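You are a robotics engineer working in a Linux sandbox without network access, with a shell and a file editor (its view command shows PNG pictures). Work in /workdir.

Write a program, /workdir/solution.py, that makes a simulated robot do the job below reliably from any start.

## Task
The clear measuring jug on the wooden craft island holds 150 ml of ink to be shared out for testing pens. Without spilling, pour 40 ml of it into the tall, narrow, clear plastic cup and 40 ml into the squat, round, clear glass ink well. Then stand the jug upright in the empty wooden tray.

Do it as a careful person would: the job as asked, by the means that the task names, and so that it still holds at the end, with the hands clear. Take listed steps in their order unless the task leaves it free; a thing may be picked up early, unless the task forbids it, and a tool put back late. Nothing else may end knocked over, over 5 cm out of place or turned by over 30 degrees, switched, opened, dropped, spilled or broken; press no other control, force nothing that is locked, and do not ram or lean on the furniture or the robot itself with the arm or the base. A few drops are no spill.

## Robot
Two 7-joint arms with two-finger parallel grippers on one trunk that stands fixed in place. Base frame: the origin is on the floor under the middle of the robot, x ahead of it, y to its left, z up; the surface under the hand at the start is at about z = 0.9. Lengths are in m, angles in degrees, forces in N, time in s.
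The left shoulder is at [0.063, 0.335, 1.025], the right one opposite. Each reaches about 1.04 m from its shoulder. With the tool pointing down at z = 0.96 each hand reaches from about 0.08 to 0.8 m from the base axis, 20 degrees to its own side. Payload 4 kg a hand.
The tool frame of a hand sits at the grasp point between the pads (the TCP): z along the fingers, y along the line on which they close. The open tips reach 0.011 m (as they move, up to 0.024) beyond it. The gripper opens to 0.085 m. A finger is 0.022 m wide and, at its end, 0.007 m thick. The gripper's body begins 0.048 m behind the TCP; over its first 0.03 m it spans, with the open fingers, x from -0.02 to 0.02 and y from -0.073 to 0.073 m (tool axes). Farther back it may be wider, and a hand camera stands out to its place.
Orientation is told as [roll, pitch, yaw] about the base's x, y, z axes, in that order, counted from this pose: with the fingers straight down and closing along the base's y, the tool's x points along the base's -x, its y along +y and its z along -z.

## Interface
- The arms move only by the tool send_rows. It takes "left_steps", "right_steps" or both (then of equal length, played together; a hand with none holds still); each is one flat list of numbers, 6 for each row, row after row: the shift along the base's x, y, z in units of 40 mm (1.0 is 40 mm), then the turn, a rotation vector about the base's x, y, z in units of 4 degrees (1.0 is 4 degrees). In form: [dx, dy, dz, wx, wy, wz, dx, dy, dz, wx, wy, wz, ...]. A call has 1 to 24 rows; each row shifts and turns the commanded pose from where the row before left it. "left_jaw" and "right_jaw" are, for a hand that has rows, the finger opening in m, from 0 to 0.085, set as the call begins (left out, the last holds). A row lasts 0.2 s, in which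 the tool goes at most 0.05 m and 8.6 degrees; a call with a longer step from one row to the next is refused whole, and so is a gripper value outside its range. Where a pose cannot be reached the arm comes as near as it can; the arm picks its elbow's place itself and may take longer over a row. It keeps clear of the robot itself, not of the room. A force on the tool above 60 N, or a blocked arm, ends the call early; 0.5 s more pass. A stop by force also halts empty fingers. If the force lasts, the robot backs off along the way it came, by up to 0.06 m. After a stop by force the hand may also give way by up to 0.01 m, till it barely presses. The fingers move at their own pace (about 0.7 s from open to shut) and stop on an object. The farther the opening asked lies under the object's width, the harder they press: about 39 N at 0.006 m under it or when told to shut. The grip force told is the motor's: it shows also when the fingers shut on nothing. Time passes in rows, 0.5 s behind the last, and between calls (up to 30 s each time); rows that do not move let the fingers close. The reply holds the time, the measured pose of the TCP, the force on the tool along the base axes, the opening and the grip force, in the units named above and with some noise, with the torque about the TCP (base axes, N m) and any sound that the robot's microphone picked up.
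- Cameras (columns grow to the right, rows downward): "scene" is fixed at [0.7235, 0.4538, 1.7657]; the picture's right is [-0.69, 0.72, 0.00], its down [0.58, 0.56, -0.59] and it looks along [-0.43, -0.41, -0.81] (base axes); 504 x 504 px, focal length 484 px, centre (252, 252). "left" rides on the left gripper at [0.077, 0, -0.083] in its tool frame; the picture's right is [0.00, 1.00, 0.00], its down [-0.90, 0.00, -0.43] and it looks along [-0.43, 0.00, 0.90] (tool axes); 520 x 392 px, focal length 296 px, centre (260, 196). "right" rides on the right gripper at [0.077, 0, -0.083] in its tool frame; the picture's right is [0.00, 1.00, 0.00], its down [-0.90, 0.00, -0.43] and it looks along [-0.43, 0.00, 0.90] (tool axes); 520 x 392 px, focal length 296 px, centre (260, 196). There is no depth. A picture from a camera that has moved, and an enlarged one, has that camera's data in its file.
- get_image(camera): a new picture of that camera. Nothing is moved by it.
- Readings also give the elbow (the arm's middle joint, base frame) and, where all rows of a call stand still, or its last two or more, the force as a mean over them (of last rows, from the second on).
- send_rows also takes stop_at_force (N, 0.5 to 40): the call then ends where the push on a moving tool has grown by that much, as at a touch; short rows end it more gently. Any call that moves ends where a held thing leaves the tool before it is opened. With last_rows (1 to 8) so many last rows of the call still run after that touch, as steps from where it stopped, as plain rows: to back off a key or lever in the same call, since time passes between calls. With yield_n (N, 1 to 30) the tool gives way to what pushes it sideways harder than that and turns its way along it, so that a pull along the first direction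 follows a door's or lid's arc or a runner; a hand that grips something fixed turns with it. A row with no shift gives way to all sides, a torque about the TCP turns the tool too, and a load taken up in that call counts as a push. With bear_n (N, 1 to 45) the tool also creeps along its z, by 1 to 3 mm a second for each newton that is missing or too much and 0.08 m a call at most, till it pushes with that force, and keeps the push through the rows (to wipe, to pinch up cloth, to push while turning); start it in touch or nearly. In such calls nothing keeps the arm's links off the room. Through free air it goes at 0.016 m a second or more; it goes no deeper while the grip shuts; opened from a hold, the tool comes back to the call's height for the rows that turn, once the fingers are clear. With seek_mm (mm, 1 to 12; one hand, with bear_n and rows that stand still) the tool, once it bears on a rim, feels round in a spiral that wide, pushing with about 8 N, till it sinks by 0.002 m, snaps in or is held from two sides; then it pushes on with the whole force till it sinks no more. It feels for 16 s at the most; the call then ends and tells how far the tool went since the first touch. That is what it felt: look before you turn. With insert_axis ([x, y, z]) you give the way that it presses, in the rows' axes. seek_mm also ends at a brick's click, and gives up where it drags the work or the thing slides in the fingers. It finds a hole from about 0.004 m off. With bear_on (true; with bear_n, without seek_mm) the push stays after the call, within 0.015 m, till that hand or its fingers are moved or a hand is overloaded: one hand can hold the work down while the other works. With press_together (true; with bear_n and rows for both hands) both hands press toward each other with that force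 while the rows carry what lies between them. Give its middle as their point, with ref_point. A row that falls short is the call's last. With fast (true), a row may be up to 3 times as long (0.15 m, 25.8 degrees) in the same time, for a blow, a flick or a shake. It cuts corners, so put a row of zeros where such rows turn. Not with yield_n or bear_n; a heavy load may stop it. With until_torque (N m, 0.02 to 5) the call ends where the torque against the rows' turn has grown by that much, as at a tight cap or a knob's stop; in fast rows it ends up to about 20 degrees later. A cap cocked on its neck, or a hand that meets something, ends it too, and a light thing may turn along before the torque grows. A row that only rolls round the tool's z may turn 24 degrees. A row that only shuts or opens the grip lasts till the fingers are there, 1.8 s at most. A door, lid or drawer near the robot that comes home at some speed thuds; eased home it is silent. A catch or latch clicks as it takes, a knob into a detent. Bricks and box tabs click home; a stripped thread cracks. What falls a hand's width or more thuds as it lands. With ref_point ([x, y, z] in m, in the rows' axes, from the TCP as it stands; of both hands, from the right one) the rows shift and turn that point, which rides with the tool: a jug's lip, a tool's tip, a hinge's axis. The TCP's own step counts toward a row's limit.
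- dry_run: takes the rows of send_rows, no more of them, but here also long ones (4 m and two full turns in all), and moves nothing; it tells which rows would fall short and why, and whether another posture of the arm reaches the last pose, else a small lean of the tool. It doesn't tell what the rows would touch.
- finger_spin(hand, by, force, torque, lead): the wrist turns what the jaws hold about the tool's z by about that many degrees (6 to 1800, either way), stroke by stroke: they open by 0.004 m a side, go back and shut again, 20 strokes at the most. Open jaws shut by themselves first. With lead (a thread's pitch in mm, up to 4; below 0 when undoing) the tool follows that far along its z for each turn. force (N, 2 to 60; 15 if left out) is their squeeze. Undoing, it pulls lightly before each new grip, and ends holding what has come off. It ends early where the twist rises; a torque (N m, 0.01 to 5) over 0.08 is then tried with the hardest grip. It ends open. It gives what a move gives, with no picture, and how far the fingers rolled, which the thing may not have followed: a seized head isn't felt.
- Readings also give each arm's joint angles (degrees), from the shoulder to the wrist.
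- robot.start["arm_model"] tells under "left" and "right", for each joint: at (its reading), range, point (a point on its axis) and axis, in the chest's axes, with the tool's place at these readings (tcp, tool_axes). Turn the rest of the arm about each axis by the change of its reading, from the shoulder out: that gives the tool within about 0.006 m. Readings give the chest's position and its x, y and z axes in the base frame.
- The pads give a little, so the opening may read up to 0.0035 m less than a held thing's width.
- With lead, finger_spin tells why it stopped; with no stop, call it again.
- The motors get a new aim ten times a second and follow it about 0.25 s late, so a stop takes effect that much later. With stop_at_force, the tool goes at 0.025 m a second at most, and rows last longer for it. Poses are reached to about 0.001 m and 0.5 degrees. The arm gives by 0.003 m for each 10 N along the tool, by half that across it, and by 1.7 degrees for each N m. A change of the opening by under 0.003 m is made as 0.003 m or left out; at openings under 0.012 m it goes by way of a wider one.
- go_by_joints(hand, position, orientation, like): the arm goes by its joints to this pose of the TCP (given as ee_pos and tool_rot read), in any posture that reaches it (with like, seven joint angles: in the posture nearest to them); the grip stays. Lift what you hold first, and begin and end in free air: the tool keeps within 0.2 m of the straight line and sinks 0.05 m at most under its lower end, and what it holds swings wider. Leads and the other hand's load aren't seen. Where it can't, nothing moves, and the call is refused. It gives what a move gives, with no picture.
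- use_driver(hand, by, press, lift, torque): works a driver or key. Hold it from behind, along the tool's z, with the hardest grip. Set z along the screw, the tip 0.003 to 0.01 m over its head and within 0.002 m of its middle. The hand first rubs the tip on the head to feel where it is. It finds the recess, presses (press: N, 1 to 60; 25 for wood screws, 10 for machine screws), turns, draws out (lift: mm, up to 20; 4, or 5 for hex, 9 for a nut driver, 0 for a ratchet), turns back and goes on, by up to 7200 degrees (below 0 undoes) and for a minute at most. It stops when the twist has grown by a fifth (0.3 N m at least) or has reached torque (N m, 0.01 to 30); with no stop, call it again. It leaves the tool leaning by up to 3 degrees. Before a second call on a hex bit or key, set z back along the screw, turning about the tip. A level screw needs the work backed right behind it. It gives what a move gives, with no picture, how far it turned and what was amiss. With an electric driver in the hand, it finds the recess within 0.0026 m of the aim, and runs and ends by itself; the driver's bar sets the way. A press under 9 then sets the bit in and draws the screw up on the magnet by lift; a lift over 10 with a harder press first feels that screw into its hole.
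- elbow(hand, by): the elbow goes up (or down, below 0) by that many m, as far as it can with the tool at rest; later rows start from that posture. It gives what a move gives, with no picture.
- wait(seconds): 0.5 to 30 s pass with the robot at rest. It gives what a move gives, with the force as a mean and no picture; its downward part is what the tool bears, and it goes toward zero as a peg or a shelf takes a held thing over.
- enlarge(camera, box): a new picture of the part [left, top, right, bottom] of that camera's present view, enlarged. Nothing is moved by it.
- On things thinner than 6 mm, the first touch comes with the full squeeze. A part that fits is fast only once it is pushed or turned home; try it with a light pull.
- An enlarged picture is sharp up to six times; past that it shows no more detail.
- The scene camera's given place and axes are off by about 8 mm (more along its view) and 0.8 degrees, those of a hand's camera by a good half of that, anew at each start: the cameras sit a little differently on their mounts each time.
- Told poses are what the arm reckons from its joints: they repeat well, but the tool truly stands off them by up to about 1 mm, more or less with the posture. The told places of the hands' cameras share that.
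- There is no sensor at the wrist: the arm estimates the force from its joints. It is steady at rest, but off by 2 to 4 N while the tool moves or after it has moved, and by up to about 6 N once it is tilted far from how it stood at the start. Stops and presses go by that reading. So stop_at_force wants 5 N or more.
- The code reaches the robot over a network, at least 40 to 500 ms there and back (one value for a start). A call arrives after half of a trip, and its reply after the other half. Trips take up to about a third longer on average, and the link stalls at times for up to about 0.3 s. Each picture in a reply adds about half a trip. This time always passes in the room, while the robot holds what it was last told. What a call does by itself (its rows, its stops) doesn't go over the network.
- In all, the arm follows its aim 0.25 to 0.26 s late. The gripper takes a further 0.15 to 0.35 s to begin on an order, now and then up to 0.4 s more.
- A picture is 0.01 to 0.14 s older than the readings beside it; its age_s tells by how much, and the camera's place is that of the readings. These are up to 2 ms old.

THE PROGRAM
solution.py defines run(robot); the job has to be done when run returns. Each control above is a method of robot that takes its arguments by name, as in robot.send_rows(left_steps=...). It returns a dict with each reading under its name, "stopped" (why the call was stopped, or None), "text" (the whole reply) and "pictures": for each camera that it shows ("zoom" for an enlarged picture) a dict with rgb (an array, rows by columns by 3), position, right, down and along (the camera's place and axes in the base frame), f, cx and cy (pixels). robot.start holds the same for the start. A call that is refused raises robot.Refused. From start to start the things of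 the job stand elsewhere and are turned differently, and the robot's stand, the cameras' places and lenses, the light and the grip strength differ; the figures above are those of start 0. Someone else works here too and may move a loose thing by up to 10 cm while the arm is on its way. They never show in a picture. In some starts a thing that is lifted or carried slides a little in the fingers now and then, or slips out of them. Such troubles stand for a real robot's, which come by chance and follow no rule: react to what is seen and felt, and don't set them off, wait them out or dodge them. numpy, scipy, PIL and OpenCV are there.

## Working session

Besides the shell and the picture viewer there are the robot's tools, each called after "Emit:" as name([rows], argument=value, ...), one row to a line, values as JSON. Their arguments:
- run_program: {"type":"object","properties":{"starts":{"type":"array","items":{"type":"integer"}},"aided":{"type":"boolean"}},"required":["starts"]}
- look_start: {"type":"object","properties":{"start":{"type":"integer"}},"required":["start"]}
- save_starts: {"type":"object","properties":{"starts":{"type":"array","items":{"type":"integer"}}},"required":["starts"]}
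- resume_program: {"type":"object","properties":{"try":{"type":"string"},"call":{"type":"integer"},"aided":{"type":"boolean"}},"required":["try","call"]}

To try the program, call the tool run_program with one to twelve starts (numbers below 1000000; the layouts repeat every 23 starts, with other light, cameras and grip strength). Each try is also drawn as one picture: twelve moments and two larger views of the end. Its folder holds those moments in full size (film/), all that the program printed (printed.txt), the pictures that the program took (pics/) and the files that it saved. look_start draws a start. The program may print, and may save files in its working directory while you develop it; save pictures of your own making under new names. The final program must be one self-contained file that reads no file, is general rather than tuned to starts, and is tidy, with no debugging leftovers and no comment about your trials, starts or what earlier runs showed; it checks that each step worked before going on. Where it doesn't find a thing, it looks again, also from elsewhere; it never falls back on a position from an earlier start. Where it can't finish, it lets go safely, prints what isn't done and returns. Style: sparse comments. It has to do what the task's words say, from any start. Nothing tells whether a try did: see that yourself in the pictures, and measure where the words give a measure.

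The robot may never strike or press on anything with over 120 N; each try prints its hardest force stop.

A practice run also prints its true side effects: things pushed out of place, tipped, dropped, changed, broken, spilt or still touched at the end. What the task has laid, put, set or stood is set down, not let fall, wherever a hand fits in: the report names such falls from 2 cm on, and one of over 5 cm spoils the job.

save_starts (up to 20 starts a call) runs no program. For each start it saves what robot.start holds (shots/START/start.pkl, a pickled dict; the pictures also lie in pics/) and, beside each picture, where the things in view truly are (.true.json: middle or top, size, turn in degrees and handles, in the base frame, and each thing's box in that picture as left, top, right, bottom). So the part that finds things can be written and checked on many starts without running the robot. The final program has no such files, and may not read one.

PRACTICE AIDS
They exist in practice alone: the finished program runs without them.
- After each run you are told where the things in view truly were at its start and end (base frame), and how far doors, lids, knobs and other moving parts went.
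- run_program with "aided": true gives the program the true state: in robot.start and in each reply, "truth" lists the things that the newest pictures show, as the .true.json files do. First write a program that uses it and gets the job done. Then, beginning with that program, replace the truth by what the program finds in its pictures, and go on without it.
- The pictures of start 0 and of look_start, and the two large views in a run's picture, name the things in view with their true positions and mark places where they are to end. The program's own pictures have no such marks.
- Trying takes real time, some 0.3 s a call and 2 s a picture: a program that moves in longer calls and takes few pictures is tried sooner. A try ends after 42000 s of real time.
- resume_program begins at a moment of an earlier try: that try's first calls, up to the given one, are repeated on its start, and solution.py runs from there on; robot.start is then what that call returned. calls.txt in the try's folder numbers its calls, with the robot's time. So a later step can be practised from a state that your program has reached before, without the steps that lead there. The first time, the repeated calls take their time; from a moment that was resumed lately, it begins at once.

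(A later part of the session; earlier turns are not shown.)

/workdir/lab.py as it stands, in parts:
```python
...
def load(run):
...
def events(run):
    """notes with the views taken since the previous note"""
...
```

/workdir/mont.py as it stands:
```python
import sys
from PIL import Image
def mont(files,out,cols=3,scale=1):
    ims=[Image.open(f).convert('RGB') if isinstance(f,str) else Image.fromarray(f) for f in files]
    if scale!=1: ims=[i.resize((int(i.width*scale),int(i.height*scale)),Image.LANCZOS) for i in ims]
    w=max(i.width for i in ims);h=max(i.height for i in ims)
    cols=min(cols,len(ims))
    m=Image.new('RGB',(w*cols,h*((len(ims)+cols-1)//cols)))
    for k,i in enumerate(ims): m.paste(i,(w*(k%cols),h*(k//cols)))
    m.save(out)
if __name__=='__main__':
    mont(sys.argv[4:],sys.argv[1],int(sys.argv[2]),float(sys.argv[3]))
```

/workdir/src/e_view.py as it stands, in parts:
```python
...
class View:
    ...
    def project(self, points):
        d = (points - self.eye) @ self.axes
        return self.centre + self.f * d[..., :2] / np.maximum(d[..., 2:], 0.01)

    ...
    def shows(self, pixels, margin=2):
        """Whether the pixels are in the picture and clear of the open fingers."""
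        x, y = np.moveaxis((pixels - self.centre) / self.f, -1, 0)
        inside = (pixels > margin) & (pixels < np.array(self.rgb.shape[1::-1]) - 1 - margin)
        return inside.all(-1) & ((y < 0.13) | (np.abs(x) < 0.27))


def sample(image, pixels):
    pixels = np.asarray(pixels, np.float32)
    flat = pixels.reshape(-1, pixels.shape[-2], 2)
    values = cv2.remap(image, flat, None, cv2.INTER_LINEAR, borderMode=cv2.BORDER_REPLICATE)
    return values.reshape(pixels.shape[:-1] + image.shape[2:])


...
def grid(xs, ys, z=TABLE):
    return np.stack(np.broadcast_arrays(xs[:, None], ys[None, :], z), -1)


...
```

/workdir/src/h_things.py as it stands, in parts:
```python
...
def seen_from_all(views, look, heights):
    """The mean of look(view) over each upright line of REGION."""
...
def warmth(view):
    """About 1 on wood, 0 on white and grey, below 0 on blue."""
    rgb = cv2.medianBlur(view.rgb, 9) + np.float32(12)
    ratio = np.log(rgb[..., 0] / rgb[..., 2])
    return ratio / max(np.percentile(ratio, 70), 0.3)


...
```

```bash
cd /workdir && cat src/g_jug.py src/h_things.py
```

```text
# ---------------------------------------------------------------- the jug and its ink

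CIRCLE = heading(np.arange(48) * np.pi / 24)
SQUARE = np.array([[1, 1, 0], [-1, 1, 0], [-1, -1, 0], [1, -1, 0]], float)
AROUND = np.arange(72) * np.pi / 36
SPOUT = np.exp(-((AROUND - np.pi) / 0.294) ** 2)[:, None]
FLOOR, BORE, TAPER = 0.0035, 0.0474, 0.072
MARK_HEIGHTS = np.array([0.021, 0.037, 0.0524, 0.0674, 0.0815, 0.0954, 0.1086, 0.1215])
MARK_SPANS = np.tile([[247.5, 257.5], [247.5, 265]], (4, 1))  # degrees from the handle


def loop(count):
    return np.c_[np.arange(count), np.roll(np.arange(count), -1)]


def handle_piece(*sections):
    """Corners of an oval tube; a section is (x, z, slant, size)."""
    a, b, _ = CIRCLE[::3].T
    return np.vstack([[x, 0, z] + size * np.c_[0.0052 * a * np.cos(slant), 0.011 * b, 0.0052 * a * np.sin(slant)]
                      for x, z, slant, size in sections])


def on_wall(degrees, z):
    return heading(rad(degrees)) * (0.0512 + 0.0608 * z)[..., None] + UP * z[..., None]


JUG_LINES = [
    (heading(AROUND) * (0.0586 + 0.0124 * SPOUT) + UP * (0.1448 - 0.001 * SPOUT), loop(72), line_cue),
    (handle_piece((0.093, 0.0305, 0, 0.5), (0.093, 0.0355, 0, 1), (0.0958, 0.118, 0, 1)), None, line_cue),
    (handle_piece((0.058, 0.1347, 1.57, 1), (0.079, 0.1347, 1.57, 1), (0.091, 0.13, 0.79, 1), (0.0958, 0.118, 0, 1)),
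     None, line_cue),
    (on_wall(MARK_SPANS, MARK_HEIGHTS[:, None]).reshape(-1, 3), np.arange(16).reshape(8, 2), red_cue)]


def amount_under(tilt, level):
    """How much the tilted jug holds up to a level, counted from its origin."""
    z = np.linspace(FLOOR, 0.145, 142, endpoint=False) + 0.0005
    tilt, level, radius = np.asarray(tilt)[..., None], np.asarray(level)[..., None], BORE + TAPER * z
    c = np.clip((z * np.cos(tilt) - level) / (radius * np.maximum(np.sin(tilt), 0.01)), -1, 1)
    return 1000 * (radius ** 2 * (np.arccos(c) - c * np.sqrt(1 - c * c))).sum(-1)


def ink_in_jug(up, amount):
    """Corners of the ink in the jug's frame, in which up is the vertical."""
    slant, levels = max(np.hypot(up[0], up[1]), 1e-6), np.linspace(-0.05, 0.04, 46)
    level = np.interp(amount, amount_under(np.arcsin(slant), levels), levels)
    arc = np.linspace(-1, 1, 32) * np.arccos(np.clip((FLOOR * up[2] - level) / (slant * BORE), -1, 1))
    z = (level + slant * BORE * np.cos(arc)) / (up[2] - slant * TAPER * np.cos(arc))
    z = np.r_[np.clip(z, FLOOR, 0.145), np.full(32, FLOOR)][:, None]
    return np.tile(heading(arc + np.arctan2(-up[1], -up[0])), (2, 1)) * (BORE + TAPER * z) + UP * z


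def slid(grasp, values):
    """The hold after the jug has shifted, rolled and pitched about the TCP and turned about its axis."""
    back, turn = Rotation.from_rotvec([-values[3], -values[4], 0]).as_matrix(), spin(UP, -values[5])
    return Hold(turn @ (grasp.p - back @ values[:3]), turn @ back @ grasp.R)


def measure_twist(view, grasp, tool, slide):
    """The jug's turn about its own axis, from where the marks of its scale begin and end."""
    hold, angles, twists = slid(grasp, np.r_[slide[:5], 0]), np.arange(224, 288, 0.5), np.arange(-15, 15.1, 0.5)
    wall = on_wall(angles[:, None], MARK_HEIGHTS[:, None, None] + np.arange(-14, 15) * 0.0002)
    pixels = view.project(tool[0] + (wall - hold.p) @ hold.R @ tool[1].T)
    log = sample(view.log, pixels)
    ridge = soft(-ndimage.gaussian_filter(inkiness(log) - 0.1 * log[..., 1], (0, 1, 2), (0, 0, 2)), 0.007)
    along, (first, last) = angles - twists[:, None, None], MARK_SPANS.T[..., None]
    on = (along > first) & (along < last)
    off = (along > first - 9) & (along < 267) & ~on
    scores = np.einsum("tma,maz->tmz", on / on[30].sum() - off / off[30].sum(), ridge * view.shows(pixels))
    scores = ndimage.maximum_filter1d(scores[..., 4:-4], 3).sum(1).max(1)
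    return rad(twists[scores.argmax()]) if scores.max() > 0.15 else slide[5]


def measure_slide(views, grasp, tool, slide, amount):
    """How far the jug has slid since the grasp, from the holder's view and any other, and the match."""
    def shape(corners):
        def posed(values):
            hold = slid(grasp, values)
            axes = tool[1] @ hold.R.T
            inside = ink_in_jug(axes[2], values[6])[corners] if isinstance(corners, slice) else corners
            return tool[0] + (inside - hold.p) @ axes.T
        return posed

    rim, bar, yoke, marks = [(shape(corners), lines, cue) for corners, lines, cue in JUG_LINES]
    parts = [rim, rim, bar, yoke, (*marks, views[1:]), (shape(slice(32)), None, ink_cue), (shape(slice(64)), None, ink_cue)]
    guess, spread = np.r_[np.zeros(5), slide[5], amount], np.array([0.001, 0.0008, 0.007, 0.04, 0.04, 0.015, 8])
    starts = [np.r_[slide, amount]] + [guess + [0, 0, z, 0, -0.04, 0, 0] for z in (-0.003, -0.015)]
    values = max((fit(parts, views, guess, spread, (0.004, 0.002, 0.001), 0.002, start) for start in starts),
                 key=lambda item: item[1])[0]
    for view in views[1:]:
        twist = measure_twist(view, grasp, tool, values)
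        values[5] = twist ** 3 / (twist ** 2 + 0.001)  # a small twist is mostly noise
    values, match = fit(parts, views, values, spread * 0.3, (0.001, 0.0006), 0.001)
    return values[:6], match


def swept(hold, other):
    """How far two holds differ, as the lip's shift or the tilt's change at the jug's length."""
    shift = np.linalg.norm((LIP - hold.p) @ hold.R - (LIP - other.p) @ other.R)
    return max(shift, 0.16 * abs(turn_of(hold.R @ other.R.T)[1]))


def dose_tilts(top):
    """The jug's tilt row by row: up to top, a moment there, and back."""
    return READY_TILT + (top - READY_TILT) * np.r_[eased(10), 1, 1, 1 - eased(7)]


class Doser:
    """Chooses how far to tip the jug, and learns from each dose how high the ink must stand over the lip to run."""

    tops = rad(np.arange(64, 83, 0.05))
    heads = np.arange(0.002, 0.015, 0.0001)

    def __init__(self):
        tilts = rad(np.arange(50, 84))
        rooms = amount_under(tilts, LIP[0] * np.sin(tilts) + LIP[2] * np.cos(tilts) + self.heads[:, None])
        swings = np.transpose([np.interp(np.arange(5, 16, 0.25), range(19), dose_tilts(top)) for top in self.tops])
        self.rooms = np.stack([np.interp(swings, tilts, room) for room in rooms], 1)
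        self.belief = np.exp(-0.5 * ((self.heads - 0.0081) / 0.0007) ** 2)

    def flows(self, amount):
        """What leaves the jug for each head and each top: the lip acts as a weir."""
        left = amount
        for room in self.rooms:
            left = left - 0.00038 * np.maximum(left - room, 0) ** 2
        return amount - left

    def doubt(self, spread):
        self.belief = ndimage.gaussian_filter1d(self.belief, spread / 0.0001, mode="constant")

    def choose(self, amount, missing):
        """The top tilt for the next dose; the last dose is kept small, as small ones come out truer."""
        share = np.cumsum(self.belief) / self.belief.sum()
        most, likely = self.flows(amount)[np.searchsorted(share, [0.1, 0.5])]
        wanted = missing if missing < 15 else min(missing - 9, 19)
        return self.tops[max(np.count_nonzero((most <= missing + 3) & (likely <= wanted)) - 1, 0)]

    def learn(self, amount, top, poured):
        flows = self.flows(amount)[:, np.searchsorted(self.tops, top)]
        self.belief = self.belief / self.belief.sum() * (1 + ((flows - poured) / 2) ** 2) ** -3
        self.doubt(0.0002)


# ---------------------------------------------------------------- finding the things

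CELL = 0.004
REGION = grid(np.arange(0.16, 0.82, CELL), np.arange(-0.54, 0.54, CELL))


def placed(points, values):
    return points @ spin(UP, values[2]).T + [values[0], values[1], TABLE]


def seen_from_all(views, look, heights):
    """The mean of look(view) over each upright line of REGION."""
    total, count = 0, 1.0
    for view in views:
        image = look(view).astype(np.float32)
        for height in heights:
            pixels = view.project(REGION + height * UP)
            shown = view.shows(pixels)
            total, count = total + sample(image, pixels) * shown, count + shown
    return (total / count).astype(np.float32)


def stands_out(score, inside, around):
    return cv2.filter2D(score, -1, (inside / inside.sum() - around / around.sum()).astype(np.float32))


def peaks(score, allowed, count):
    top = (score == ndimage.maximum_filter(score, 7)) & allowed & (score > 0)
    return REGION[top][np.argsort(-score[top])[:count], :2]


def clear_look(view):
    """High where a pixel is wood seen through something clear."""
    log = blur(view.log, 1.2)
    size = max(2, int(0.009 * view.f / (view.eye[2] - TABLE)))
    small = ndimage.median_filter(log[::size, ::size], (15, 15, 1))
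    change = log - cv2.resize(small, None, fx=size, fy=size)[:log.shape[0], :log.shape[1]]
    likely = (np.abs(change[..., 0] + 0.15) < 0.35) & (change @ TINT < 0.16) & (log[..., 0] > log[..., 2] + 0.1)
    return np.where(likely, np.clip(change @ TINT / 0.04, -0.5, 1), -0.2)


def inky_look(view):
    return np.clip((inkiness(blur(view.log, 1)) - 0.05) / 0.15, 0, 1)


def warmth(view):
    """About 1 on wood, 0 on white and grey, below 0 on blue."""
    rgb = cv2.medianBlur(view.rgb, 9) + np.float32(12)
    ratio = np.log(rgb[..., 0] / rgb[..., 2])
    return ratio / max(np.percentile(ratio, 70), 0.3)


def pale_look(view):
    warm = warmth(view)
    return (warm < 0.55) & (ndimage.minimum_filter(warm, 15) > -0.35) & (view.rgb.mean(2) > 60)


def clutter(views, known):
    """Posts over the pale things that stand up from the table."""
    tall = ndimage.binary_opening(seen_from_all(views, pale_look, [0.02, 0.05, 0.08]) > 0.55, iterations=4)
    tall &= (post_gap(REGION, known) > 0.025) & (REGION[..., 0] > 0.25)
    return [(x, y, 0.045, TABLE + 0.17) for x, y, _ in REGION[::8, ::8][tall[::8, ::8]]]


def plain_look(view):
    """High on wood that has no grain."""
    grey, log = view.log.mean(2), blur(view.log, 2)
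    rough = blur(np.abs(blur(grey, 1) - blur(grey, 3.5)), 2.5)
    return np.where(log[..., 0] - log[..., 2] > 0.2, np.clip(1.5 - rough / 0.008, -1, 1), -0.5)


class Thing:
    """Something on the table; values are its x, y and yaw, base is the height of what it stands on.

    A search must reach the match least, a check at close range the match sure;
    trust is the weight of such a check against what was known before."""

    values, base, doubts, trust = None, 0.0, 0, 0.5

    @property
    def place(self):
        return np.r_[self.values[:2], TABLE + self.base]

    def shapes(self, parts):
        return [(lambda values, corners=corners: placed(corners + self.base * UP, values), lines, cue)
                for corners, lines, cue in parts]

    def match(self, parts, views, guess, spread, finenesses, prior=0.0):
        return fit(self.shapes(parts), views, guess, spread, finenesses, prior)

    def best(self, parts, views, guesses, spread):
        found = [self.match(parts, views, guess, spread, (0.003, 0.0015)) for guess in guesses]
        if not found:
            return None, 0.0
        return self.match(parts, views, max(found, key=lambda item: item[1])[0], np.multiply(spread, 0.5), (0.0015, 0.0008))

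    def search(self, views, allowed):
        """The best place for the thing among the allowed cells of REGION, and its match."""
        return self.best(self.outline, views, self.guesses(views, allowed), self.spread)

    def check(self, views):
        return self.match(self.details, views, self.values, [0.002, 0.002, 0.06], (0.0012, 0.0006), 0.003)

    def crowding(self, states, posts):
        """Above 0 where the jug comes near any other thing; above 1 too near."""
        own = self.posts()
        return (0.035 - jug_gap(states, [post for post in posts if post not in own]).min(1)) / 0.025


class Jug(Thing):
    name, least, sure, trust, spread = "jug", 0.25, 0.1, 1.0, (0.005, 0.005, 0.01)
    details = JUG_LINES + [(corners, None, tint_cue) for corners, _, _ in JUG_LINES[1:3]]
    amount = FULL

    @property
    def outline(self):
        return [(ink_in_jug(UP, self.amount), None, ink_cue)]

    def guesses(self, views, allowed):
        distance = np.hypot(*np.mgrid[-18:19, -18:19]) * CELL
        score = stands_out(seen_from_all(views, inky_look, [0.015]), distance < 0.046, np.abs(distance - 0.064) < 0.008)
        return [[*place, 0] for place in peaks(score - 0.2, allowed, 3)]

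    def face(self, views):
        """The jug's values with the handle's true direction, and the match."""
        guesses = [[*self.values[:2], yaw] for yaw in rad(np.arange(0, 360, 15))]
        return self.best(self.details, views, guesses, (0.004, 0.004, 0.1))

    def posts(self):
        top = self.place[2] + 0.145
        return [(*self.place[:2], 0.072, top), (*placed(np.array([0.09, 0, 0]), self.values)[:2], 0.015, top)]


class Vessel(Thing):
    """Forms are the ways its ink may lie: (gap to the wall, height of the meniscus)."""

    sure, spread = 0.135, (0.005, 0.005, 0.4)
    lip_gap, hover = 0.0085, CARRY_HEIGHT

    def __init__(self):
        self.amount, self.doses, self.depth = 0.0, 0, 0.0
        self.barred = []  # the jug's yaws at which the pouring cannot be watched

    def guesses(self, views, allowed):
        if self.amount:
            score = seen_from_all(views, inky_look, [self.depth / 2])
        else:
            score = seen_from_all(views, clear_look, self.height * np.array([0.15, 0.5, 0.85]))
        return [[*place, yaw] for place in peaks(blur(score, 2.2) - blur(score, 9), allowed, 5) for yaw in self.yaws]

    def posts(self):
        return [(*self.place[:2], 0.03, TABLE + self.height)]

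    @property
    def outside(self):
        return np.vstack([self.section * self.foot, self.section * self.rim + self.height * UP])

    @property
    def outline(self):
        return [(self.ink(self.depth), None, ink_cue) if self.amount else (self.outside, None, veil_cue)]

    @property
    def details(self):
        outside, inside = self.outside, self.ink(self.height - self.floor)
        rim = (outside + inside)[len(self.section):] / 2
        return [(outside, None, veil_cue), (outside, None, line_cue), (rim, loop(len(rim)), line_cue), (inside, None, veil_cue)]

    def ink(self, depth, gap=0.0):
        return np.vstack([self.section * (self.bore + self.taper * z - gap) + UP * (self.floor + z) for z in (0, depth)])

    def read(self, view):
        """The ink's depth, the vessel's values, and how clearly the ink shows."""
        def ink(gap):
            return [(lambda values: placed(self.ink(values[3], gap), values), None, ink_cue)]

        parts, spread = ink(0) + ink(0.0012) + self.shapes(self.details[:3]), np.array([0.0015, 0.0015, 0.04, 0.003])
        found = [fit(parts, [view], [*self.values, depth], spread, (0.002, 0.001), prior=0.002)
                 for depth in np.arange(0.003, self.height - 0.008, 0.006)]
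        values = fit(parts, [view], max(found, key=lambda item: item[1])[0], spread / 2, (0.0008, 0.0005, 0.0003))[0]
        match = fit(ink(0), [view], values, spread / 3, (0.0015,), 0.01)[1]
        found = [(*fit(ink(gap), [view], values, spread / 4, (0.0006, 0.0004), 0.01), meniscus) for gap, meniscus in self.forms]
        values, _, meniscus = max(found, key=lambda item: item[1])
        return max(values[3] - meniscus, 0), values[:3], match

    def check(self, views):
        """Once there is ink to be seen, it tells the place, and its amount is read as well."""
        if self.doses:
            depth, values, match = self.read(views[0])
            if match > 0.17 and (depth > self.depth - 0.003 or self.doubts):
                self.depth, self.amount = depth, 1e6 * self.area * (self.bore + self.taper * depth / 2) ** 2 * depth
                return values, match
        return (self.values, 0.0) if self.amount else super().check(views)

    def visit(self, arm, yaw, posts):
        """The jug's states while it pours at each yaw, and how near they come to other things."""
        states = pouring(self, yaw[:, None], np.r_[READY_TILT, rad([62, 72, self.last_tilt]), READY_TILT])
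        barred = (np.abs(wrap(yaw[:, None] - self.barred)) < 0.45).any(1)
        return states, np.where(barred, 1, self.crowding(states, posts))


class Cup(Vessel):
    name, least, yaws = "cup", 0.24, (0, 0.8)
    height, foot, rim, set_back, last_tilt = 0.085, 0.0196, 0.0196, 0.0138, 76
    section, area, floor, bore, taper = SQUARE, 4, 0.003, 0.0173, 0
    forms = [(0, 0.0024), (0.0012, 0.0003)]


class Well(Vessel):
    name, least, yaws = "ink well", 0.3, (0,)
    height, foot, rim, set_back, last_tilt = 0.045, 0.026, 0.0296, 0.018, 80
    section, area, floor, bore, taper = CIRCLE, np.pi, 0.0035, 0.023, 0.085
    forms = [(0, 0.0017)]


class Tray(Thing):
    name, least, sure, spread = "tray", 0.3, 0.25, (0.007, 0.007, 0.06)
    hover, floor, half = 0.055, 0.011, np.array([0.13, 0.1, 0])
    outline = details = [(SQUARE * (half - [0.005, 0.005, 0]) + 0.034 * UP, loop(4), band_cue)]

    def guesses(self, views, allowed):
        plain, yaws, scores = seen_from_all(views, plain_look, [self.floor]), rad(np.arange(0, 180, 4)), []
        for yaw in yaws:
            cells = np.abs(grid(*[np.arange(-48, 49) * CELL] * 2, 0) @ spin(UP, yaw))
            out = (cells - self.half)[..., :2].max(-1)
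            scores.append(stands_out(plain, out < -0.022, np.abs(out - 0.008) < 0.02))
        scores = np.array(scores) * allowed
        k, i, j = np.unravel_index(scores.argmax(), scores.shape)
        return [[*REGION[i, j, :2], yaws[k]]] if scores.max() > 0.4 else []

    def posts(self):
        spots = grid(np.linspace(-0.1, 0.1, 5), np.linspace(-0.07, 0.07, 4), 0).reshape(-1, 3)
        return [(x, y, 0.04, TABLE + 0.035) for x, y, _ in placed(spots, self.values)]

    def visit(self, arm, yaw, posts):
        """The jug standing in the tray at each yaw: in the middle, or nearer the arm if that is far."""
        axes, home = spin(UP, self.values[2]), (arm.points[1] - self.place) * [1, 1, 0]
        want = axes.T @ unit(home) * max(np.linalg.norm(home) - 0.58, 0)
        handle, room = 0.09 * heading(yaw - self.values[2]), self.half + [-0.022, -0.022, 1]
        foot = np.clip(want - 0.25 * handle, -room - np.minimum(-0.053, handle - 0.015), room - np.maximum(0.053, handle + 0.015))
        states = standing(self.place + foot @ axes.T + self.floor * UP, yaw)[:, None] + np.outer([0, APPROACH], LIFT)
        return states, self.crowding(states, posts)

    def holds(self, jug):
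        return (np.abs((jug.place - self.place) @ spin(UP, self.values[2])) < self.half - [0.05, 0.05, -1]).all()


class Spot(Thing):
    """A free place on the table where the jug can be put down and taken anew."""

    name, hover, floor = "free spot", 0.055, 0.0

    def __init__(self, place):
        self.values = np.r_[place[:2], 0]

    def posts(self):
        return []

    def visit(self, arm, yaw, posts):
        states = standing(self.place, yaw)[:, None] + np.outer([0, APPROACH], LIFT)
        return states, self.crowding(states, posts)
```

```bash
cd /workdir && cat dev.py devjob.py v2.py mock.py lab.py py.sh ed.py
```

```text
import pickle as _pk, time as _time
class Logged:
    def __init__(s,robot):
        s._r=robot; s.start=robot.start; s.Refused=robot.Refused; s.log=[('start',{},robot.start)]; s.tag=''; s.t0=_time.time()
    def __getattr__(s,n):
        f=getattr(s._r,n)
        def g(**k):
            t=_time.time(); r=f(**k); r['_real']=_time.time()-t; s.log.append((n+':'+str(s.tag),k,r)); return r
        return g
    def save(s): _pk.dump(s.log,open('log.pkl','wb'))
import os, traceback
NAMES={'jug':'measuring jug','cup':'pen cup','ink well':'ink well','tray':'finished work tray'}
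def _tv(T,th):
    t=T.get(NAMES[th.name])
    if t is None: return None
    y=rad(t['yaw']); c=np.array(t['centre'])-(.0135*heading(y) if th.name=='jug' else 0); return np.r_[c[:2],y]
def _err(x,T,th):
    tv=_tv(T,th)
    if x is None or tv is None: return '-'
    d=x-tv; per={'jug':360,'cup':90,'ink well':1e-9,'tray':180}[th.name]
    return '%.0f,%.0f,%.0f'%(d[0]*1000,d[1]*1000,(np.degrees(d[2])+per/2)%per-per/2)
def true_hold(T,tool):
    t=T['measuring jug']; c=np.array(t['centre']); h=np.array(t['handles'][0]); return c,h,t['tilt']
class Dev(Job):
    def truth(s):
        T={}
        for e in s.robot.log:
            for t in e[2].get('truth',[]): T[t['name']]=t
        return T
    def note(s,kind,*a):
        T=s.truth(); t=s.body.state['time_s']; r=s.robot
        rec=dict(hand=s.hand,hold=None if s.hold is None else (s.hold.p,s.hold.R),state=s.state,amount=s.jug.amount,mounts={h:m.copy() for h,m in s.mounts.items()},
                 values={th.name:th.values for th in s.things},bias=float(1e4*s.doser.belief@s.doser.heads/s.doser.belief.sum()),slide=s.slide,grasped=None if s.grasped is None else (s.grasped.p,s.grasped.R),vamount={th.name:th.amount for th in (s.cup,s.well)})
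        if kind in('search','confirm'): txt='%s %s m%.2f'%(a[0].name[-4:],_err(a[1],T,a[0]),a[2]); rec.update(name=a[0].name,x=a[1])
        elif kind=='hold':
            p,R=s.body.pose(s.hand); A=R@a[0].R.T; c=p+A@(np.array([.0135,0,.0725])-a[0].p); j=T.get('measuring jug')
            txt='z%.0f p%.1f y%.1f m%.2f tilt %.1f'%(a[1][2]*1e3,*np.degrees(a[1][4:6]),a[2],np.degrees(np.arccos(A[2,2])))
            if j: txt+='/%d e%s%s'%(j['tilt'],((c-j['centre'])@A*1000).round().astype(int),((p+A@(np.array([.0935,0,.08])-a[0].p)-j['handles'][0])@A*1000).round().astype(int))
            txt+=' w%.1f'%(1000*s.body.state[s.hand+'_grip_width']); rec.update(new=(a[0].p,a[0].R),V=a[1],match=a[2])
        elif kind=='dose': txt='%.2f V%.0f +%.1f now %.1f b%.0f'%(np.degrees(a[1]),a[2],a[2]-s.jug.amount,a[0].amount,rec['bias']); rec.update(name=a[0].name,top=a[1],held=a[2],now=a[0].amount)
        elif kind=='leg': txt='%s %s r%d c%.1f'%(a[0].name[-4:],a[1],a[2].reach,a[2].cost)
        else: txt=' '.join(str(x.round(4) if hasattr(x,'round') else x)[:50] for x in a)
        r.log.append(('note:'+kind,rec,{})); s.out.write('%.0f %s %s\n'%(t,kind,txt)); s.out.flush()
def run(robot):
    r=Logged(robot); n=int(os.getcwd().split('start')[-1]); 
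    if 'vary' in globals(): vary(n)
    j=Dev(r); j.out=open('notes.txt','w')
    try:
        try: j.work()
        except (Failed,robot.Refused) as e: print('STOPPED',e); j.out.write(traceback.format_exc())
        j.leave(); print('left',[g.name for g in j.goals],round(j.cup.amount,1),round(j.well.amount,1))
    except Exception: print(traceback.format_exc().strip().split("\n")[-1][-150:]); j.out.write(traceback.format_exc())
    finally: print(j.body.state['time_s']); r.save()
class Stop(Exception): pass
def dump(s,vessel,yaw):
    arm=s.body.arms[s.hand]; other=OTHER[s.hand]
    s.move([s.state+.09*LIFT],.02); s.body.stow(other,s.posts()); s0=s.state; best=None
    for a in np.arange(16)*np.pi/8:
      for r in (.1,.16,.22):
        for dy in (0,.6,-.6):
            s1=s0+np.r_[r*heading(a),dy,0]; s1[2]=TABLE+.17
            path=np.vstack([np.linspace(s0,s1,14),[s1+np.r_[0,0,0,0,t] for t in rad(np.linspace(0,70,24))]])
            land=s1[:3]-.02*heading(s1[3]); room=min(np.linalg.norm((land-v.place)[:2]) for v in (s.cup,s.well))
            if room<.1 or land[0]<.3: continue
            q,w=follow(arm,s.body.joints(s.hand)[None],s.hold[None],path[None],[])
            if best is None or w[0]+.1*abs(dy)-min(room,.15)<best[0]: best=(w[0]+.1*abs(dy)-min(room,.15),path)
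    s.note('dump',best[0]); path=best[1]
    p,R=s.hold.tool(path); s.body.rows(s.hand,zip(p,R)); s.robot.wait(seconds=4)
    s.body.rows(s.hand,[(p[-1]+UP*z,R[-1]) for z in (.03,0,.03,0,.03,0)]); s.robot.wait(seconds=1); s.look(s.hand); s.note('dumped',s.body.state['text'][:0])
    raise Stop('dumped')
def fill2(s,vessel,leg):
    other, yaw = OTHER[s.hand], leg.end[3]
    view = s.watch(leg); middle = vessel.place + 0.5 * vessel.height * UP
    s.confirm(vessel, [s.zoom(other, view, middle, 0.06)])
    s.move([pouring(vessel, yaw, READY_TILT) + 0.025 * LIFT], 0.02); s.check_hold(view)
    s.move([pouring(vessel, yaw, READY_TILT)])
    for k in range(DOSES):
        s.check_hold(view)
        top = s.doser.choose(s.jug.amount, 21)
        s.move(pouring(vessel, yaw, dose_tilts(top)))
        for w in (1,1.5,3,4) if vessel is s.cup else (1,3):
            s.robot.wait(seconds=w)
            amount, values, match = vessel.read(s.zoom(other, view, middle, 0.06)); s.note("dose", vessel, top, amount, values, match)
        poured=max(amount-vessel.amount,0); s.doser.learn(s.jug.amount, top, poured); s.jug.amount-=poured; vessel.amount+=poured
    s.check_hold(view)
    dump(s,vessel,yaw)
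def vary(n):
    global DOSES
    k=n-253; DOSES=[0,1,0,2,0,2,1,2,1,2,2,2][k]; Dev.fill=fill2
    init=Dev.__init__
    def __init__(s,r):
        init(s,r); s.goals=[s.well] if k>=8 else [s.cup]
    Dev.__init__=__init__
from lab import *
import json,multiprocessing as mp,traceback,io,contextlib
def layout(s):
    T={}
    for c in ['scene','left','right']:
        for t in json.load(open(f'shots/{s}/pics/000_{c}.true.json'))['things']: T.setdefault(t['name'],t)
    return T,pickle.load(open(f'shots/{s}/start.pkl','rb'))
def where(): return '>'.join(f.name for f in traceback.extract_stack() if '/src/' in f.filename and f.name not in('work','step','rows','line'))
class Fake:
    class Refused(Exception): pass
    def __init__(s,st):
        s.start=st; s.arms={h:Arm(st,h) for h in OTHER}; s.q={h:rad(st[h+'_joint angles']) for h in OTHER}; s.w={h:.085 for h in OTHER}; s.t=0; s.warn=[]; s.job=None; s.narrow=0
        s.aim={h:s.arms[h].forward(s.q[h])[:2] for h in OTHER}
    def reply(s,text='',stopped=None):
        r=dict(stopped=stopped,text=text,time_s=s.t)
        for h in OTHER:
            p,R,_,_=s.arms[h].forward(s.q[h]); r[h+'_ee_pos']=p; r[h+'_tool_rot']=Rotation.from_matrix(R@TOOL_ZERO).as_euler('xyz',degrees=True); r[h+'_joint angles']=np.degrees(s.q[h]); r[h+'_grip_width']=s.w[h]-s.narrow*(s.w[h]<.05)
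        return r
    def clash(s,h,what):
        j=s.job; b=s.arms[h].balls(s.q[h]); o=OTHER[h]
        g=ball_gap(b,ARM_RADII,*j.body.solid(o,s.q[o])); 
        if g<0: s.warn.append('%s arm-arm %.3f'%(what,g))
        g=room_gap(b,j.true_posts(jug=what=='joints' and not j.hand))
        if g<-.003: s.warn.append('%s room %s %.3f'%(what,where(),g))
    def send_rows(s,**k):
        h='left' if 'left_steps' in k else 'right'; p,R=s.aim[h]; text=''; s.t+=1
        if h+'_jaw' in k: s.w[h]=max(k[h+'_jaw'],.0492); s.narrow=0
        for r in np.reshape(k[h+'_steps'],(-1,6)):
            if np.linalg.norm(r[:3])*.04>.05 or np.linalg.norm(r[3:])*4>8.6: raise s.Refused('row too long')
            p=p+r[:3]*.04; R=Rotation.from_rotvec(r[3:]*rad(4)).as_matrix()@R; s.t+=.2
            q,miss=s.arms[h].solve(s.q[h][None],p[None],R[None],4); s.q[h]=q[0]; s.clash(h,'rows')
            if miss[0]>.004: text='out of reach'
            j=s.job
            if j.hand==h:
                A=R@j.hold.R.T; skin=p+(JUG_SKIN-j.hold.p)@A.T
                if skin[:,2].min()<TABLE+j.floor_at(skin[:12].mean(0))+.0005 and k.get('stop_at_force'): s.aim[h]=p,R; return s.reply('','touch')
                g=post_gap(skin,j.true_posts(jug=False,tray=False)).min()
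                if g<.002: s.warn.append('jug gap %.3f'%g)
        s.aim[h]=s.arms[h].forward(s.q[h])[:2] if text else (p,R)
        if text: s.warn.append('reach %s slack%.0f %.3f'%(where(),np.degrees(s.arms[h].slack(s.q[h])),-miss[0]))
        if s.job.hand==h and len(k[h+'_steps'])>60 and s.job.rng.random()<s.job.pslide: s.narrow+=.0012
        return s.reply(text)
    def go_by_joints(s,hand,position,orientation,like):
        q0=s.q[hand]; s.t+=1+np.abs(rad(like)-q0).max()/.8
        for q in np.linspace(q0,rad(like),8): s.q[hand]=q; s.clash(hand,'joints')
        s.aim[hand]=s.arms[hand].forward(s.q[hand])[:2]; return s.reply()
    def wait(s,seconds): s.t+=seconds
class Mock(Job):
    def true_posts(s,jug=True,tray=True):
        out=[]
        for t in s.things:
            if (t is s.jug and not jug) or (t is s.tray and not tray) or (t.name in s.moved and s.moved[t.name]=='unseen'): continue
            if t.values is not None: out+=t.posts()
        return out+s.tall
    def floor_at(s,p): return .011 if (np.abs((p-s.tray.place)@spin(UP,s.tray.values[2]))[:2]<[.13,.1]).all() else 0
    def look(s,hand): s.robot.t+=.5; return 1
    def zoom(s,*a): return 1
    def survey(s):
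        for bearing, height, distance, aside in SURVEY:
            for hand, side in SIDE.items():
                if not s.body.aim_camera(hand, np.array([0.45, side * aside, TABLE]), side * rad(bearing + np.array([0, 10, -10, 20, -20])), rad([height, height + 6]), [distance, distance - 0.05], UNKNOWN): s.log.append('nosurvey')
        for t in s.things: t.values=s.true[t.name].copy()
        if not s.look_around(s.jug.place+.08*UP,0,.12): s.log.append('nohandleview')
        s.clutter=s.tall
    def confirm(s,thing,views):
        if thing.name==s.mover and thing.name not in s.moved:
            s.moved[thing.name]='seen'
            for _ in range(200):
                v=thing.values+np.r_[s.rng.uniform(.05,.1)*heading(s.rng.uniform(0,6.3))[:2],0]; old=thing.values; thing.values=v; mine=thing.posts(); thing.values=old
                if v[0]>.28 and min(post_gap(np.array([x,y,TABLE]),s.posts(but=[thing]))-r for x,y,r,_ in mine)>.012: break
            else: return
            s.retire()
            if not s.look_around(thing.place,0): s.log.append('noview')
            thing.values=v
            if thing is s.jug: s.look_around(s.jug.place+.08*UP,0,.12)
            raise Again('moved')
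        if isinstance(thing,Vessel): thing.amount=[0,19,31,40][thing.doses]
    def check_hold(s,view):
        if view is None: s.log.append('noside')
    def note(s,kind,*a):
        if kind=='leg':
            s.log.append('%s%s%d'%(a[0].name.split()[-1],a[1][0].upper() if not s.hand else '',a[2].reach))
            if isinstance(a[0],Spot) and s.hand:
                d=(a[0].place-s.swab[0])@spin(UP,s.swab[1]); g=np.hypot(max(abs(d[0])-.074,0),d[1])
                if g<.052: s.log.append('ONSWAB')
LAY=[layout(k) for k in range(23)]
def sample_layout(n,rng):
    T,st=LAY[n%23]; true={t.name:true_values(T,t) for t in(Jug(),Cup(),Well(),Tray())}
    tall=[(*T[k]['centre'][:2],.045,TABLE+.17) for k in('paste dispenser','paste pot') if k in T]
    if n>=46:
        while 1:
            th=Jug(),Cup(),Well(),Tray(); src=LAY[n%23][0]
            for t in th: t.values=true[t.name]+np.r_[rng.normal(0,.04,2),rng.normal(0,.1) if t.name=='tray' else rng.uniform(-3,3)]
            if all(min(post_gap(np.array([x,y,TABLE]),[p for o in th if o is not t for p in o.posts()]+tall)-r for x,y,r,_ in t.posts())>.025 and .28<t.values[0]<.64 for t in th): break
        true={t.name:t.values for t in th}
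    return T,st,true,tall
def one(n):
    rng=np.random.default_rng(n); T,st,true,tall=sample_layout(n,rng); r=Fake(st); j=Mock(r); r.job=j; j.true=true; j.tall=tall; j.rng=rng; j.log=[]; j.moved={}
    j.mover=rng.choice(['jug','cup','ink well','tray','','']) if n>=23 else ''; j.pslide=rng.choice([0,.25]) if n>=23 else 0
    sw=T.get('ink swab',dict(centre=[.65,.13,.9],yaw=90)); j.swab=np.array(sw['centre']),rad(sw['yaw']); bare=(REGION[...,0]>.22)&(REGION[...,0]<.68)
    c=T.get('swatch card',dict(centre=[.7,0,.9],yaw=0)); bare&=~(np.abs((REGION-c['centre'])@spin(UP,rad(c['yaw'])))[...,:2]<[.03,.05]).all(-1); j.bare=bare; t=time.process_time(); end='ok'
    out=io.StringIO()
    try:
        with contextlib.redirect_stdout(out):
            try: j.work()
            except (Failed,r.Refused) as e: end='FAILED %s'%e
            j.leave()
    except Exception: end='CRASH '+traceback.format_exc()[-400:]
    w={}
    for x in r.warn: k=x.rsplit(' ',1)[0] if x!='reach' else x; w[k]=min(w.get(k,9),float(x.split()[-1]) if x!='reach' else 0)
    return n,end,'%s %s mv:%s t%.0f cpu%.0f %s %s'%(end,' '.join(j.log),''.join(j.moved)[:4],r.t,time.process_time()-t,w or '',[l[15:50] for l in out.getvalue().split('\n') if l and 'moved' not in l and 'slid' not in l] or '')
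if __name__=='__main__':
    ns=eval(sys.argv[1]); quiet=len(sys.argv)>2; bad=0
    with mp.Pool(2) as p:
        for n,end,txt in p.imap(one,ns):
            bad+=end!='ok'
            if not quiet or end!='ok' or '{' in txt or 'no' in txt or '[' in txt or 'SWAB' in txt: print(n,txt,flush=True)
    print('failed',bad,'of',len(ns))
import glob,pickle,time,os,sys
for f in sorted(glob.glob('/workdir/src/*.py')): exec(compile(open(f).read(),f,'exec'))
from mont import mont
np.set_printoptions(linewidth=200,suppress=True,precision=3)
def load(run):
    L=pickle.load(open(run+'/log.pkl','rb')); M={h:np.zeros(6) for h in OTHER}; V=[]; T={}; st=L[0][2]
    for tag,k,r in L:
        if 'left_ee_pos' in r: st=r
        for t in r.get('truth',[]): T[t['name']]=t
        for c,p in r.get('pictures',{}).items():
            h=k['camera'] if c=='zoom' else c
            if h=='scene': continue
            v=View(p,M[h]); v.tag=tag.split(':')[-1]; v.hand=h; v.zoom=c=='zoom'; v.truth=dict(T); v.state=st; V.append(v)
    if os.path.exists(run+'/mount.pkl'):
        for h,m in pickle.load(open(run+'/mount.pkl','rb')).items(): M[h][:]=m
    return V,M
def survey(V): return [v for v in V if not v.zoom and v.tag in('start','s0','s1','s2')]
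def jugtruth(T):
    j=T['measuring jug']; yaw=rad(j['yaw']); J=np.array(j['centre'])-.0135*heading(yaw); J[2]=TABLE; return J,yaw
RUNS=sorted(glob.glob('runs/011_*'))
def draw(v,P,lines=None,im=None,col=(255,0,0),k=2,dots=False):
    if im is None: im=cv2.resize(v.rgb,None,fx=k,fy=k,interpolation=cv2.INTER_CUBIC)
    a,b,s,_=trace(v,P,lines); u=v.project(P); u=u[a]*(1-s)+u[b]*s
    for p in (v.project(P) if dots else u[::2]): cv2.circle(im,tuple(np.clip(((p+.5)*k-.5)*16,-1e6,1e6).astype(int).tolist()),16,col,-1,cv2.LINE_AA,4)
    return im
def plane(v,origin,ax,ay,w,h,res=.00025):
    g=origin+np.arange(0,w,res)[None,:,None]*ax+np.arange(0,h,res)[:,None,None]*ay
    return sample(v.rgb,v.project(g))
NAMES={'jug':'measuring jug','cup':'pen cup','ink well':'ink well','tray':'finished work tray'}
def true_values(T,th):
    if th.name=='jug': J,y=jugtruth(T); return np.r_[J[:2],y]
    t=T[NAMES[th.name]]; return np.r_[t['centre'][:2],rad(t['yaw'])]
def err(x,T,th):
    if x is None: return 'none'
    d=x-true_values(T,th); per={'jug':360,'cup':90,'ink well':1e-9,'tray':180}[th.name]
    return '%5.1f %5.1f %4.0f'%(d[0]*1000,d[1]*1000,(np.degrees(d[2])+per/2)%per-per/2)
def events(run):
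    """notes with the views taken since the previous note"""
    L=pickle.load(open(run+'/log.pkl','rb')); M={h:np.zeros(6) for h in OTHER}; T={}; st=L[0][2]; out=[]; V=[]; ALL=[]
    for tag,k,r in L:
        if tag.startswith('note'):
            for h in M: M[h][:]=k['mounts'][h]
            e=type('E',(),{})(); e.__dict__.update(k); e.kind=tag[5:]; e.views=V; e.all=list(ALL); e.truth=dict(T); e.st=st; e.run=run; e.start=L[0][2]; V=[]
            if e.hand:
                e.tool=(np.array(st[e.hand+'_ee_pos']),Rotation.from_euler('xyz',st[e.hand+'_tool_rot'],degrees=True).as_matrix()@TOOL_ZERO); e.H=Hold(*e.hold)
            out.append(e); continue
        if 'left_ee_pos' in r: st=r
        for t in r.get('truth',[]): T[t['name']]=t
        for c,p in r.get('pictures',{}).items():
            h=k['camera'] if c=='zoom' else c
            if h=='scene': continue
            v=View(p,M[h]); v.hand=h; v.zoom=c=='zoom'; V.append(v); ALL.append(v)
    return out
def drawjug(v,tool,h,a,k=1):
    A=tool[1]@h.R.T; im=None
    for cc,l,_ in JUG_LINES+[(ink_in_jug(A[2],a),None,0)]: im=draw(v,tool[0]+(cc-h.p)@A.T,l,im,k=k,col=(0,255,0))
    return im
def nominal(e):
    k=int(e.H.R[0,1]*HOLDS.R[0,0,1]<0); n=int(e.run.split('start')[-1]); p=GRIP.copy()
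    if '012_' in e.run: p[2]=.118 if n%2 else .127
    return Hold(p,HOLDS.R[k])
def holderr(e,h):
    p,R=e.tool; A=R@h.R.T; j=e.truth['measuring jug']
    c=p+A@(np.array([.0135,0,.0725])-h.p)-j['centre']; g=p+A@(np.array([.0935,0,.08])-h.p)-j['handles'][0]
    return np.r_[c@A*1000,g@A*1000,np.degrees(np.arccos(A[2,2]))-j['tilt']]
def truehold(e):
    h0=nominal(e)
    def H(x): B=Rotation.from_rotvec(-x[3:]).as_matrix(); return Hold(h0.p-B@x[:3],B@h0.R)
    r=least_squares(lambda x:np.r_[holderr(e,H(x)),x[:3]*[200,500,30],x[3:]*3],np.zeros(6)); return H(r.x),np.r_[r.x[:3]*1000,np.degrees(r.x[3:])]
def cached(f):
    D=pickle.load(open(f,'rb'))
    for d in D:
        v=View.__new__(View); v.__dict__.update(d['view']); v.log=np.log(v.rgb.astype(np.float32)+12); d['view']=v
    return D
def upright(v,place,im=None,w=.07,h=.1,res=.00027,z0=-.015):
    a=unit((place-v.eye)*[1,1,0]); r=np.cross(a,UP); d=unit(place+.02*UP-v.eye); u=np.cross(r,d)
    g=place+(np.arange(0,w,res)-w/2)[None,:,None]*r+(np.arange(0,h,res)[::-1]+z0-.005)[:,None,None]*u
    return sample(v.rgb if im is None else im,v.project(g))
def trueslide(e,g):
    r=least_squares(lambda x:np.r_[holderr(e,slid(g,x))*[1,1,1,1,1,1,.7],x*[300,1500,20,20,3,1]],np.zeros(6)); return r.x
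def fmt(s): return '%s %s'%((np.array(s[:3])*1e3).round(1),np.degrees(s[3:6]).round(1))
#!/bin/bash
cd /workdir; OMP_NUM_THREADS=1 OPENBLAS_NUM_THREADS=1 PYTHONPATH=/workdir:$PYTHONPATH exec python3 "$@"
def sub(f,a,b,new):
    s=open(f).read(); i=s.index(a); j=len(s) if b is None else s.index(b,i)
    open(f,'w').write(s[:i]+new+s[j:])
def rep(f,a,b):
    s=open(f).read(); assert s.count(a)==1,(f,a,s.count(a)); open(f,'w').write(s.replace(a,b))
```

```bash
cd /workdir && ls runs | tail -15 && cat runs/015_start298/notes.txt | cut -c1-130 | head -70; ls runs/015_start298
```

```text
014_start262
014_start263
014_start264
015_start278
015_start288
015_start289
015_start290
015_start291
015_start292
015_start293
015_start294
015_start295
015_start296
015_start297
015_start298
39 search jug 0,1,110 m0.40
55 search jug 1,1,-1 m0.19
55 search tray -1,3,0 m0.61
55 search well 1,0,-0 m0.41
55 search cup 1,-0,-0 m0.38
55 leg cup left r3 c3.9
89 confirm jug 0,0,0 m0.19
97 leg cup left r3 c3.9
111 confirm cup -0,1,-4 m0.15
112 hold z-4 p-2.6 y-0.1 m0.23 tilt 52.4/53 e[0 1 0][ 0  1 -1] w48.8
117 confirm cup -1,1,-3 m0.15
117 hold z-5 p-2.5 y-0.2 m0.23 tilt 50.0/50 e[0 1 0][-1  1  0] w48.8
124 confirm cup -2,2,-2 m0.34
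124 dose 72.20 V150 +21.1 now 21.1 b81
124 hold z-4 p-2.4 y-0.2 m0.23 tilt 49.9/50 e[0 1 0][0 0 0] w48.8
133 confirm cup 1,0,-1 m0.43
133 dose 72.10 V129 +12.1 now 33.2 b76
133 hold z-4 p-2.7 y-0.2 m0.23 tilt 50.2/51 e[ 0  1 -1][0 0 0] w48.8
142 confirm cup -1,2,-2 m0.43
142 dose 72.25 V117 +4.6 now 37.8 b73
142 hold z-7 p-2.0 y1.6 m0.24 tilt 49.6/50 e[0 1 0][ 0 -1  0] w48.4
151 confirm cup -1,2,-2 m0.43
151 dose 71.60 V112 +1.5 now 39.3 b76
151 leg spot left r1 c0.0
189 hold z-10 p-2.1 y4.8 m0.22 tilt 0.7/0 e[ 0  0 -1][-1 -1 -1] w47.6
198 touch stopped in row 6 (left hand): the force on the too 0.0071
203 confirm jug -1,-2,8 m0.08
218 search jug 4,-1,-48 m0.28
240 search jug -5,1,-2 m0.08
252 search jug -6,3,-4 m0.08
266 search jug -5,2,-4 m0.08
293 search jug -6,2,-3 m0.08
293 leg well left r2 c1.2
322 confirm jug -26,-51,-13 m0.01
339 search jug 8,4,-59 m0.25
351 search jug 11,-0,-58 m0.29
374 search jug -10,4,-7 m0.05
396 search jug 23,-12,18 m0.04
407 search jug -9,4,-7 m0.06
431 search jug -10,4,-7 m0.05
Traceback (most recent call last):
  File "solution.py", line 1558, in run
    try: j.work()
         ~~~~~~^^
  File "solution.py", line 1479, in work
    self.step()
    ~~~~~~~~~^^
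  File "solution.py", line 1465, in step
    self.grasp(hand, leg)
    ~~~~~~~~~~^^^^^^^^^^^
  File "solution.py", line 1367, in grasp
    self.confirm_jug(hand)
    ~~~~~~~~~~~~~~~~^^^^^^
  File "solution.py", line 1223, in confirm_jug
    self.confirm(self.jug, [self.zoom(hand, self.look(hand), point, 0.065)])
    ~~~~~~~~~~~~^^^^^^^^^^^^^^^^^^^^^^^^^^^^^^^^^^^^^^^^^^^^^^^^^^^^^^^^^^^^
  File "solution.py", line 1216, in confirm
    self.find(thing)
    ~~~~~~~~~^^^^^^^
  File "solution.py", line 1192, in find
    if views and self.pick_out(thing, views, 0.17 if near and not attempt else 1.0):
                 ~~~~~~~~~~~~~^^^^^^^^^^^^^^^^^^^^^^^^^^^^^^^^^^^^^^^^^^^^^^^^^^^^^
  File "solution.py", line 1172, in pick_out
    self.find_handle()
    ~~~~~~~~~~~~~~~~^^
  File "solution.py", line 1205, in find_handle
    raise Failed("the jug's handle was not found")
<run_path>.Failed: the jug's handle was not found
calls.txt
film
film.png
log.pkl
notes.txt
pics
printed.txt
solution.py
```

```bash
cd /workdir && cat > tmp/s1.py <<'E'
from lab import *
import json
for s in range(23):
    T={}
    for c in ['scene','left','right']:
        for t in json.load(open(f'shots/{s}/pics/000_{c}.true.json'))['things']: T.setdefault(t['name'],t)
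    print(s,' '.join('%s(%.2f,%.2f,%d)'%(k.split()[-1][:4],*t['centre'][:2],t['yaw']) for k,t in T.items() if 'centre' in t and 'yaw' in t))
print({k:t.get('size') for k,t in T.items()})
E
./py.sh tmp/s1.py
```

```text
0 jug(0.45,0.28,126) cup(0.52,0.05,6) well(0.33,0.09,130) tray(0.37,-0.19,-3) disp(0.40,-0.40,90) card(0.65,-0.01,0) swab(0.60,0.13,90) pot(0.50,-0.40,0)
1 jug(0.59,0.26,-85) cup(0.39,0.18,-120) well(0.57,-0.07,-24) tray(0.48,-0.22,0) disp(0.48,-0.40,90)
2 jug(0.49,0.34,-84) cup(0.32,-0.16,-149) well(0.38,0.07,2) tray(0.48,-0.31,0) swab(0.65,0.18,90)
3 jug(0.45,0.29,-137) cup(0.42,0.07,-96) well(0.63,-0.13,-28) tray(0.53,-0.34,0)
4 jug(0.51,0.24,-164) cup(0.36,0.18,-48) well(0.53,0.08,112) tray(0.45,-0.15,138) disp(0.48,-0.36,90) pot(0.58,-0.36,0)
5 jug(0.57,0.28,24) cup(0.45,0.08,53) well(0.45,-0.01,59) tray(0.54,-0.21,-175) disp(0.53,-0.44,90)
6 jug(0.42,0.28,17) cup(0.54,0.16,176) well(0.43,0.13,-173) tray(0.45,-0.08,-109) disp(0.40,-0.40,90) card(0.70,-0.01,0)
7 jug(0.52,0.25,121) cup(0.45,0.04,-160) well(0.60,0.09,-72) tray(0.53,-0.18,-48) disp(0.50,-0.40,90)
8 jug(0.50,0.28,89) cup(0.41,0.11,153) well(0.53,0.13,-138) tray(0.39,-0.10,160) card(0.65,-0.01,0) swab(0.60,0.13,90) disp(0.43,-0.36,90) cake(0.75,-0.09,0) pot(0.53,-0.36,0) cake(0.75,-0.19,0) eras(0.78,0.03,70)
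9 jug(0.59,0.31,179) cup(0.57,0.01,102) well(0.57,0.15,42) tray(0.54,-0.21,168) disp(0.48,-0.40,90)
10 jug(0.41,0.20,-78) cup(0.49,-0.15,167) well(0.34,-0.08,93) tray(0.43,-0.30,0) swab(0.60,0.08,90) disp(0.43,-0.48,90) card(0.65,-0.06,0)
11 jug(0.45,0.20,-150) cup(0.29,-0.03,144) well(0.45,-0.06,-21) tray(0.47,-0.26,7) swab(0.60,0.08,90) disp(0.37,-0.45,90) pot(0.47,-0.45,0)
12 jug(0.49,0.23,124) cup(0.59,0.08,-16) well(0.40,-0.04,-133) tray(0.46,-0.28,-85)
13 jug(0.54,0.19,13) cup(0.45,0.05,-29) well(0.58,-0.14,67) tray(0.52,-0.32,-180) disp(0.48,-0.50,90)
14 jug(0.40,0.30,-171) cup(0.49,0.17,47) well(0.56,0.04,-133) tray(0.39,-0.15,-5) card(0.65,0.04,0) swab(0.60,0.18,90) disp(0.38,-0.35,90) pot(0.48,-0.35,0) cake(0.75,-0.04,0) cake(0.75,-0.14,0)
15 jug(0.42,0.21,11) cup(0.48,0.09,-108) well(0.60,-0.06,143) tray(0.40,-0.24,-100) disp(0.46,-0.45,90) swab(0.65,0.08,90)
16 jug(0.49,0.28,-97) cup(0.28,0.00,70) well(0.37,0.10,100) tray(0.37,-0.22,0) disp(0.37,-0.40,90) swab(0.60,0.13,90) pot(0.47,-0.40,0) card(0.65,-0.01,0)
17 jug(0.51,0.14,140) cup(0.48,-0.00,-95) well(0.33,0.12,67) tray(0.42,-0.22,0) disp(0.42,-0.40,90) pot(0.52,-0.40,0)
18 jug(0.45,0.23,149) cup(0.62,0.18,97) well(0.38,-0.00,-121) tray(0.55,-0.12,100) disp(0.53,-0.36,90)
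19 jug(0.39,0.21,-36) cup(0.33,0.05,-107) well(0.56,0.07,106) tray(0.48,-0.17,28) swab(0.65,0.13,90)
20 jug(0.40,0.25,109) cup(0.35,0.04,-149) well(0.43,0.03,-28) tray(0.41,-0.17,0) disp(0.41,-0.35,90) pot(0.52,-0.35,0)
21 jug(0.40,0.13,163) cup(0.57,0.06,-158) well(0.57,-0.07,53) tray(0.42,-0.28,-175) disp(0.43,-0.45,90) swab(0.65,0.08,90) pot(0.53,-0.45,0)
22 jug(0.47,0.19,-107) cup(0.29,0.08,-178) well(0.46,0.02,165) tray(0.42,-0.23,-111) swab(0.60,0.13,90) card(0.65,-0.01,0) disp(0.43,-0.45,90)
{'measuring jug': [0.173, 0.12, 0.145], 'pen cup': [0.04, 0.04, 0.085], 'ink well': [0.06, 0.058, 0.045], 'finished work tray': [0.26, 0.2, 0.035], 'ink swab': [0.147, 0.006, 0.008], 'swatch card': [0.06, 0.1, 0.002], 'paste dispenser': [0.076, 0.076, 0.112]}
```

```bash
cd /workdir && cat > tmp/s2.py <<'E'
from lab import *
ims=[]
for n in (298,291,292,290):
    E=events(f'runs/015_start{n}'); e=E[0]; V=[v for v in e.all if not v.zoom]
    G=grid(np.arange(.2,.82,.001),np.arange(-.5,.5,.001))
    st=[]
    for v in V:
        px=v.project(G); a=sample(v.rgb,px).astype(float); a[~v.shows(px)]=np.nan; st.append(a)
    m=np.nan_to_num(np.nanmedian(st,0)).astype(np.uint8)
    bare=seen_from_all(V, lambda view: warmth(view) > 0.55, [0]) > 0.55
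    ims.append(m[::-1,::-1])
cv2.imwrite('tmp/a.png',cv2.resize(np.vstack([np.hstack(ims[:2]),np.hstack(ims[2:])]),None,fx=.8,fy=.8)[...,::-1])
E
./py.sh tmp/s2.py 2>&1 | tail -3
```

```text
/workdir/tmp/s2.py:9: RuntimeWarning: All-NaN slice encountered
  m=np.nan_to_num(np.nanmedian(st,0)).astype(np.uint8)
```

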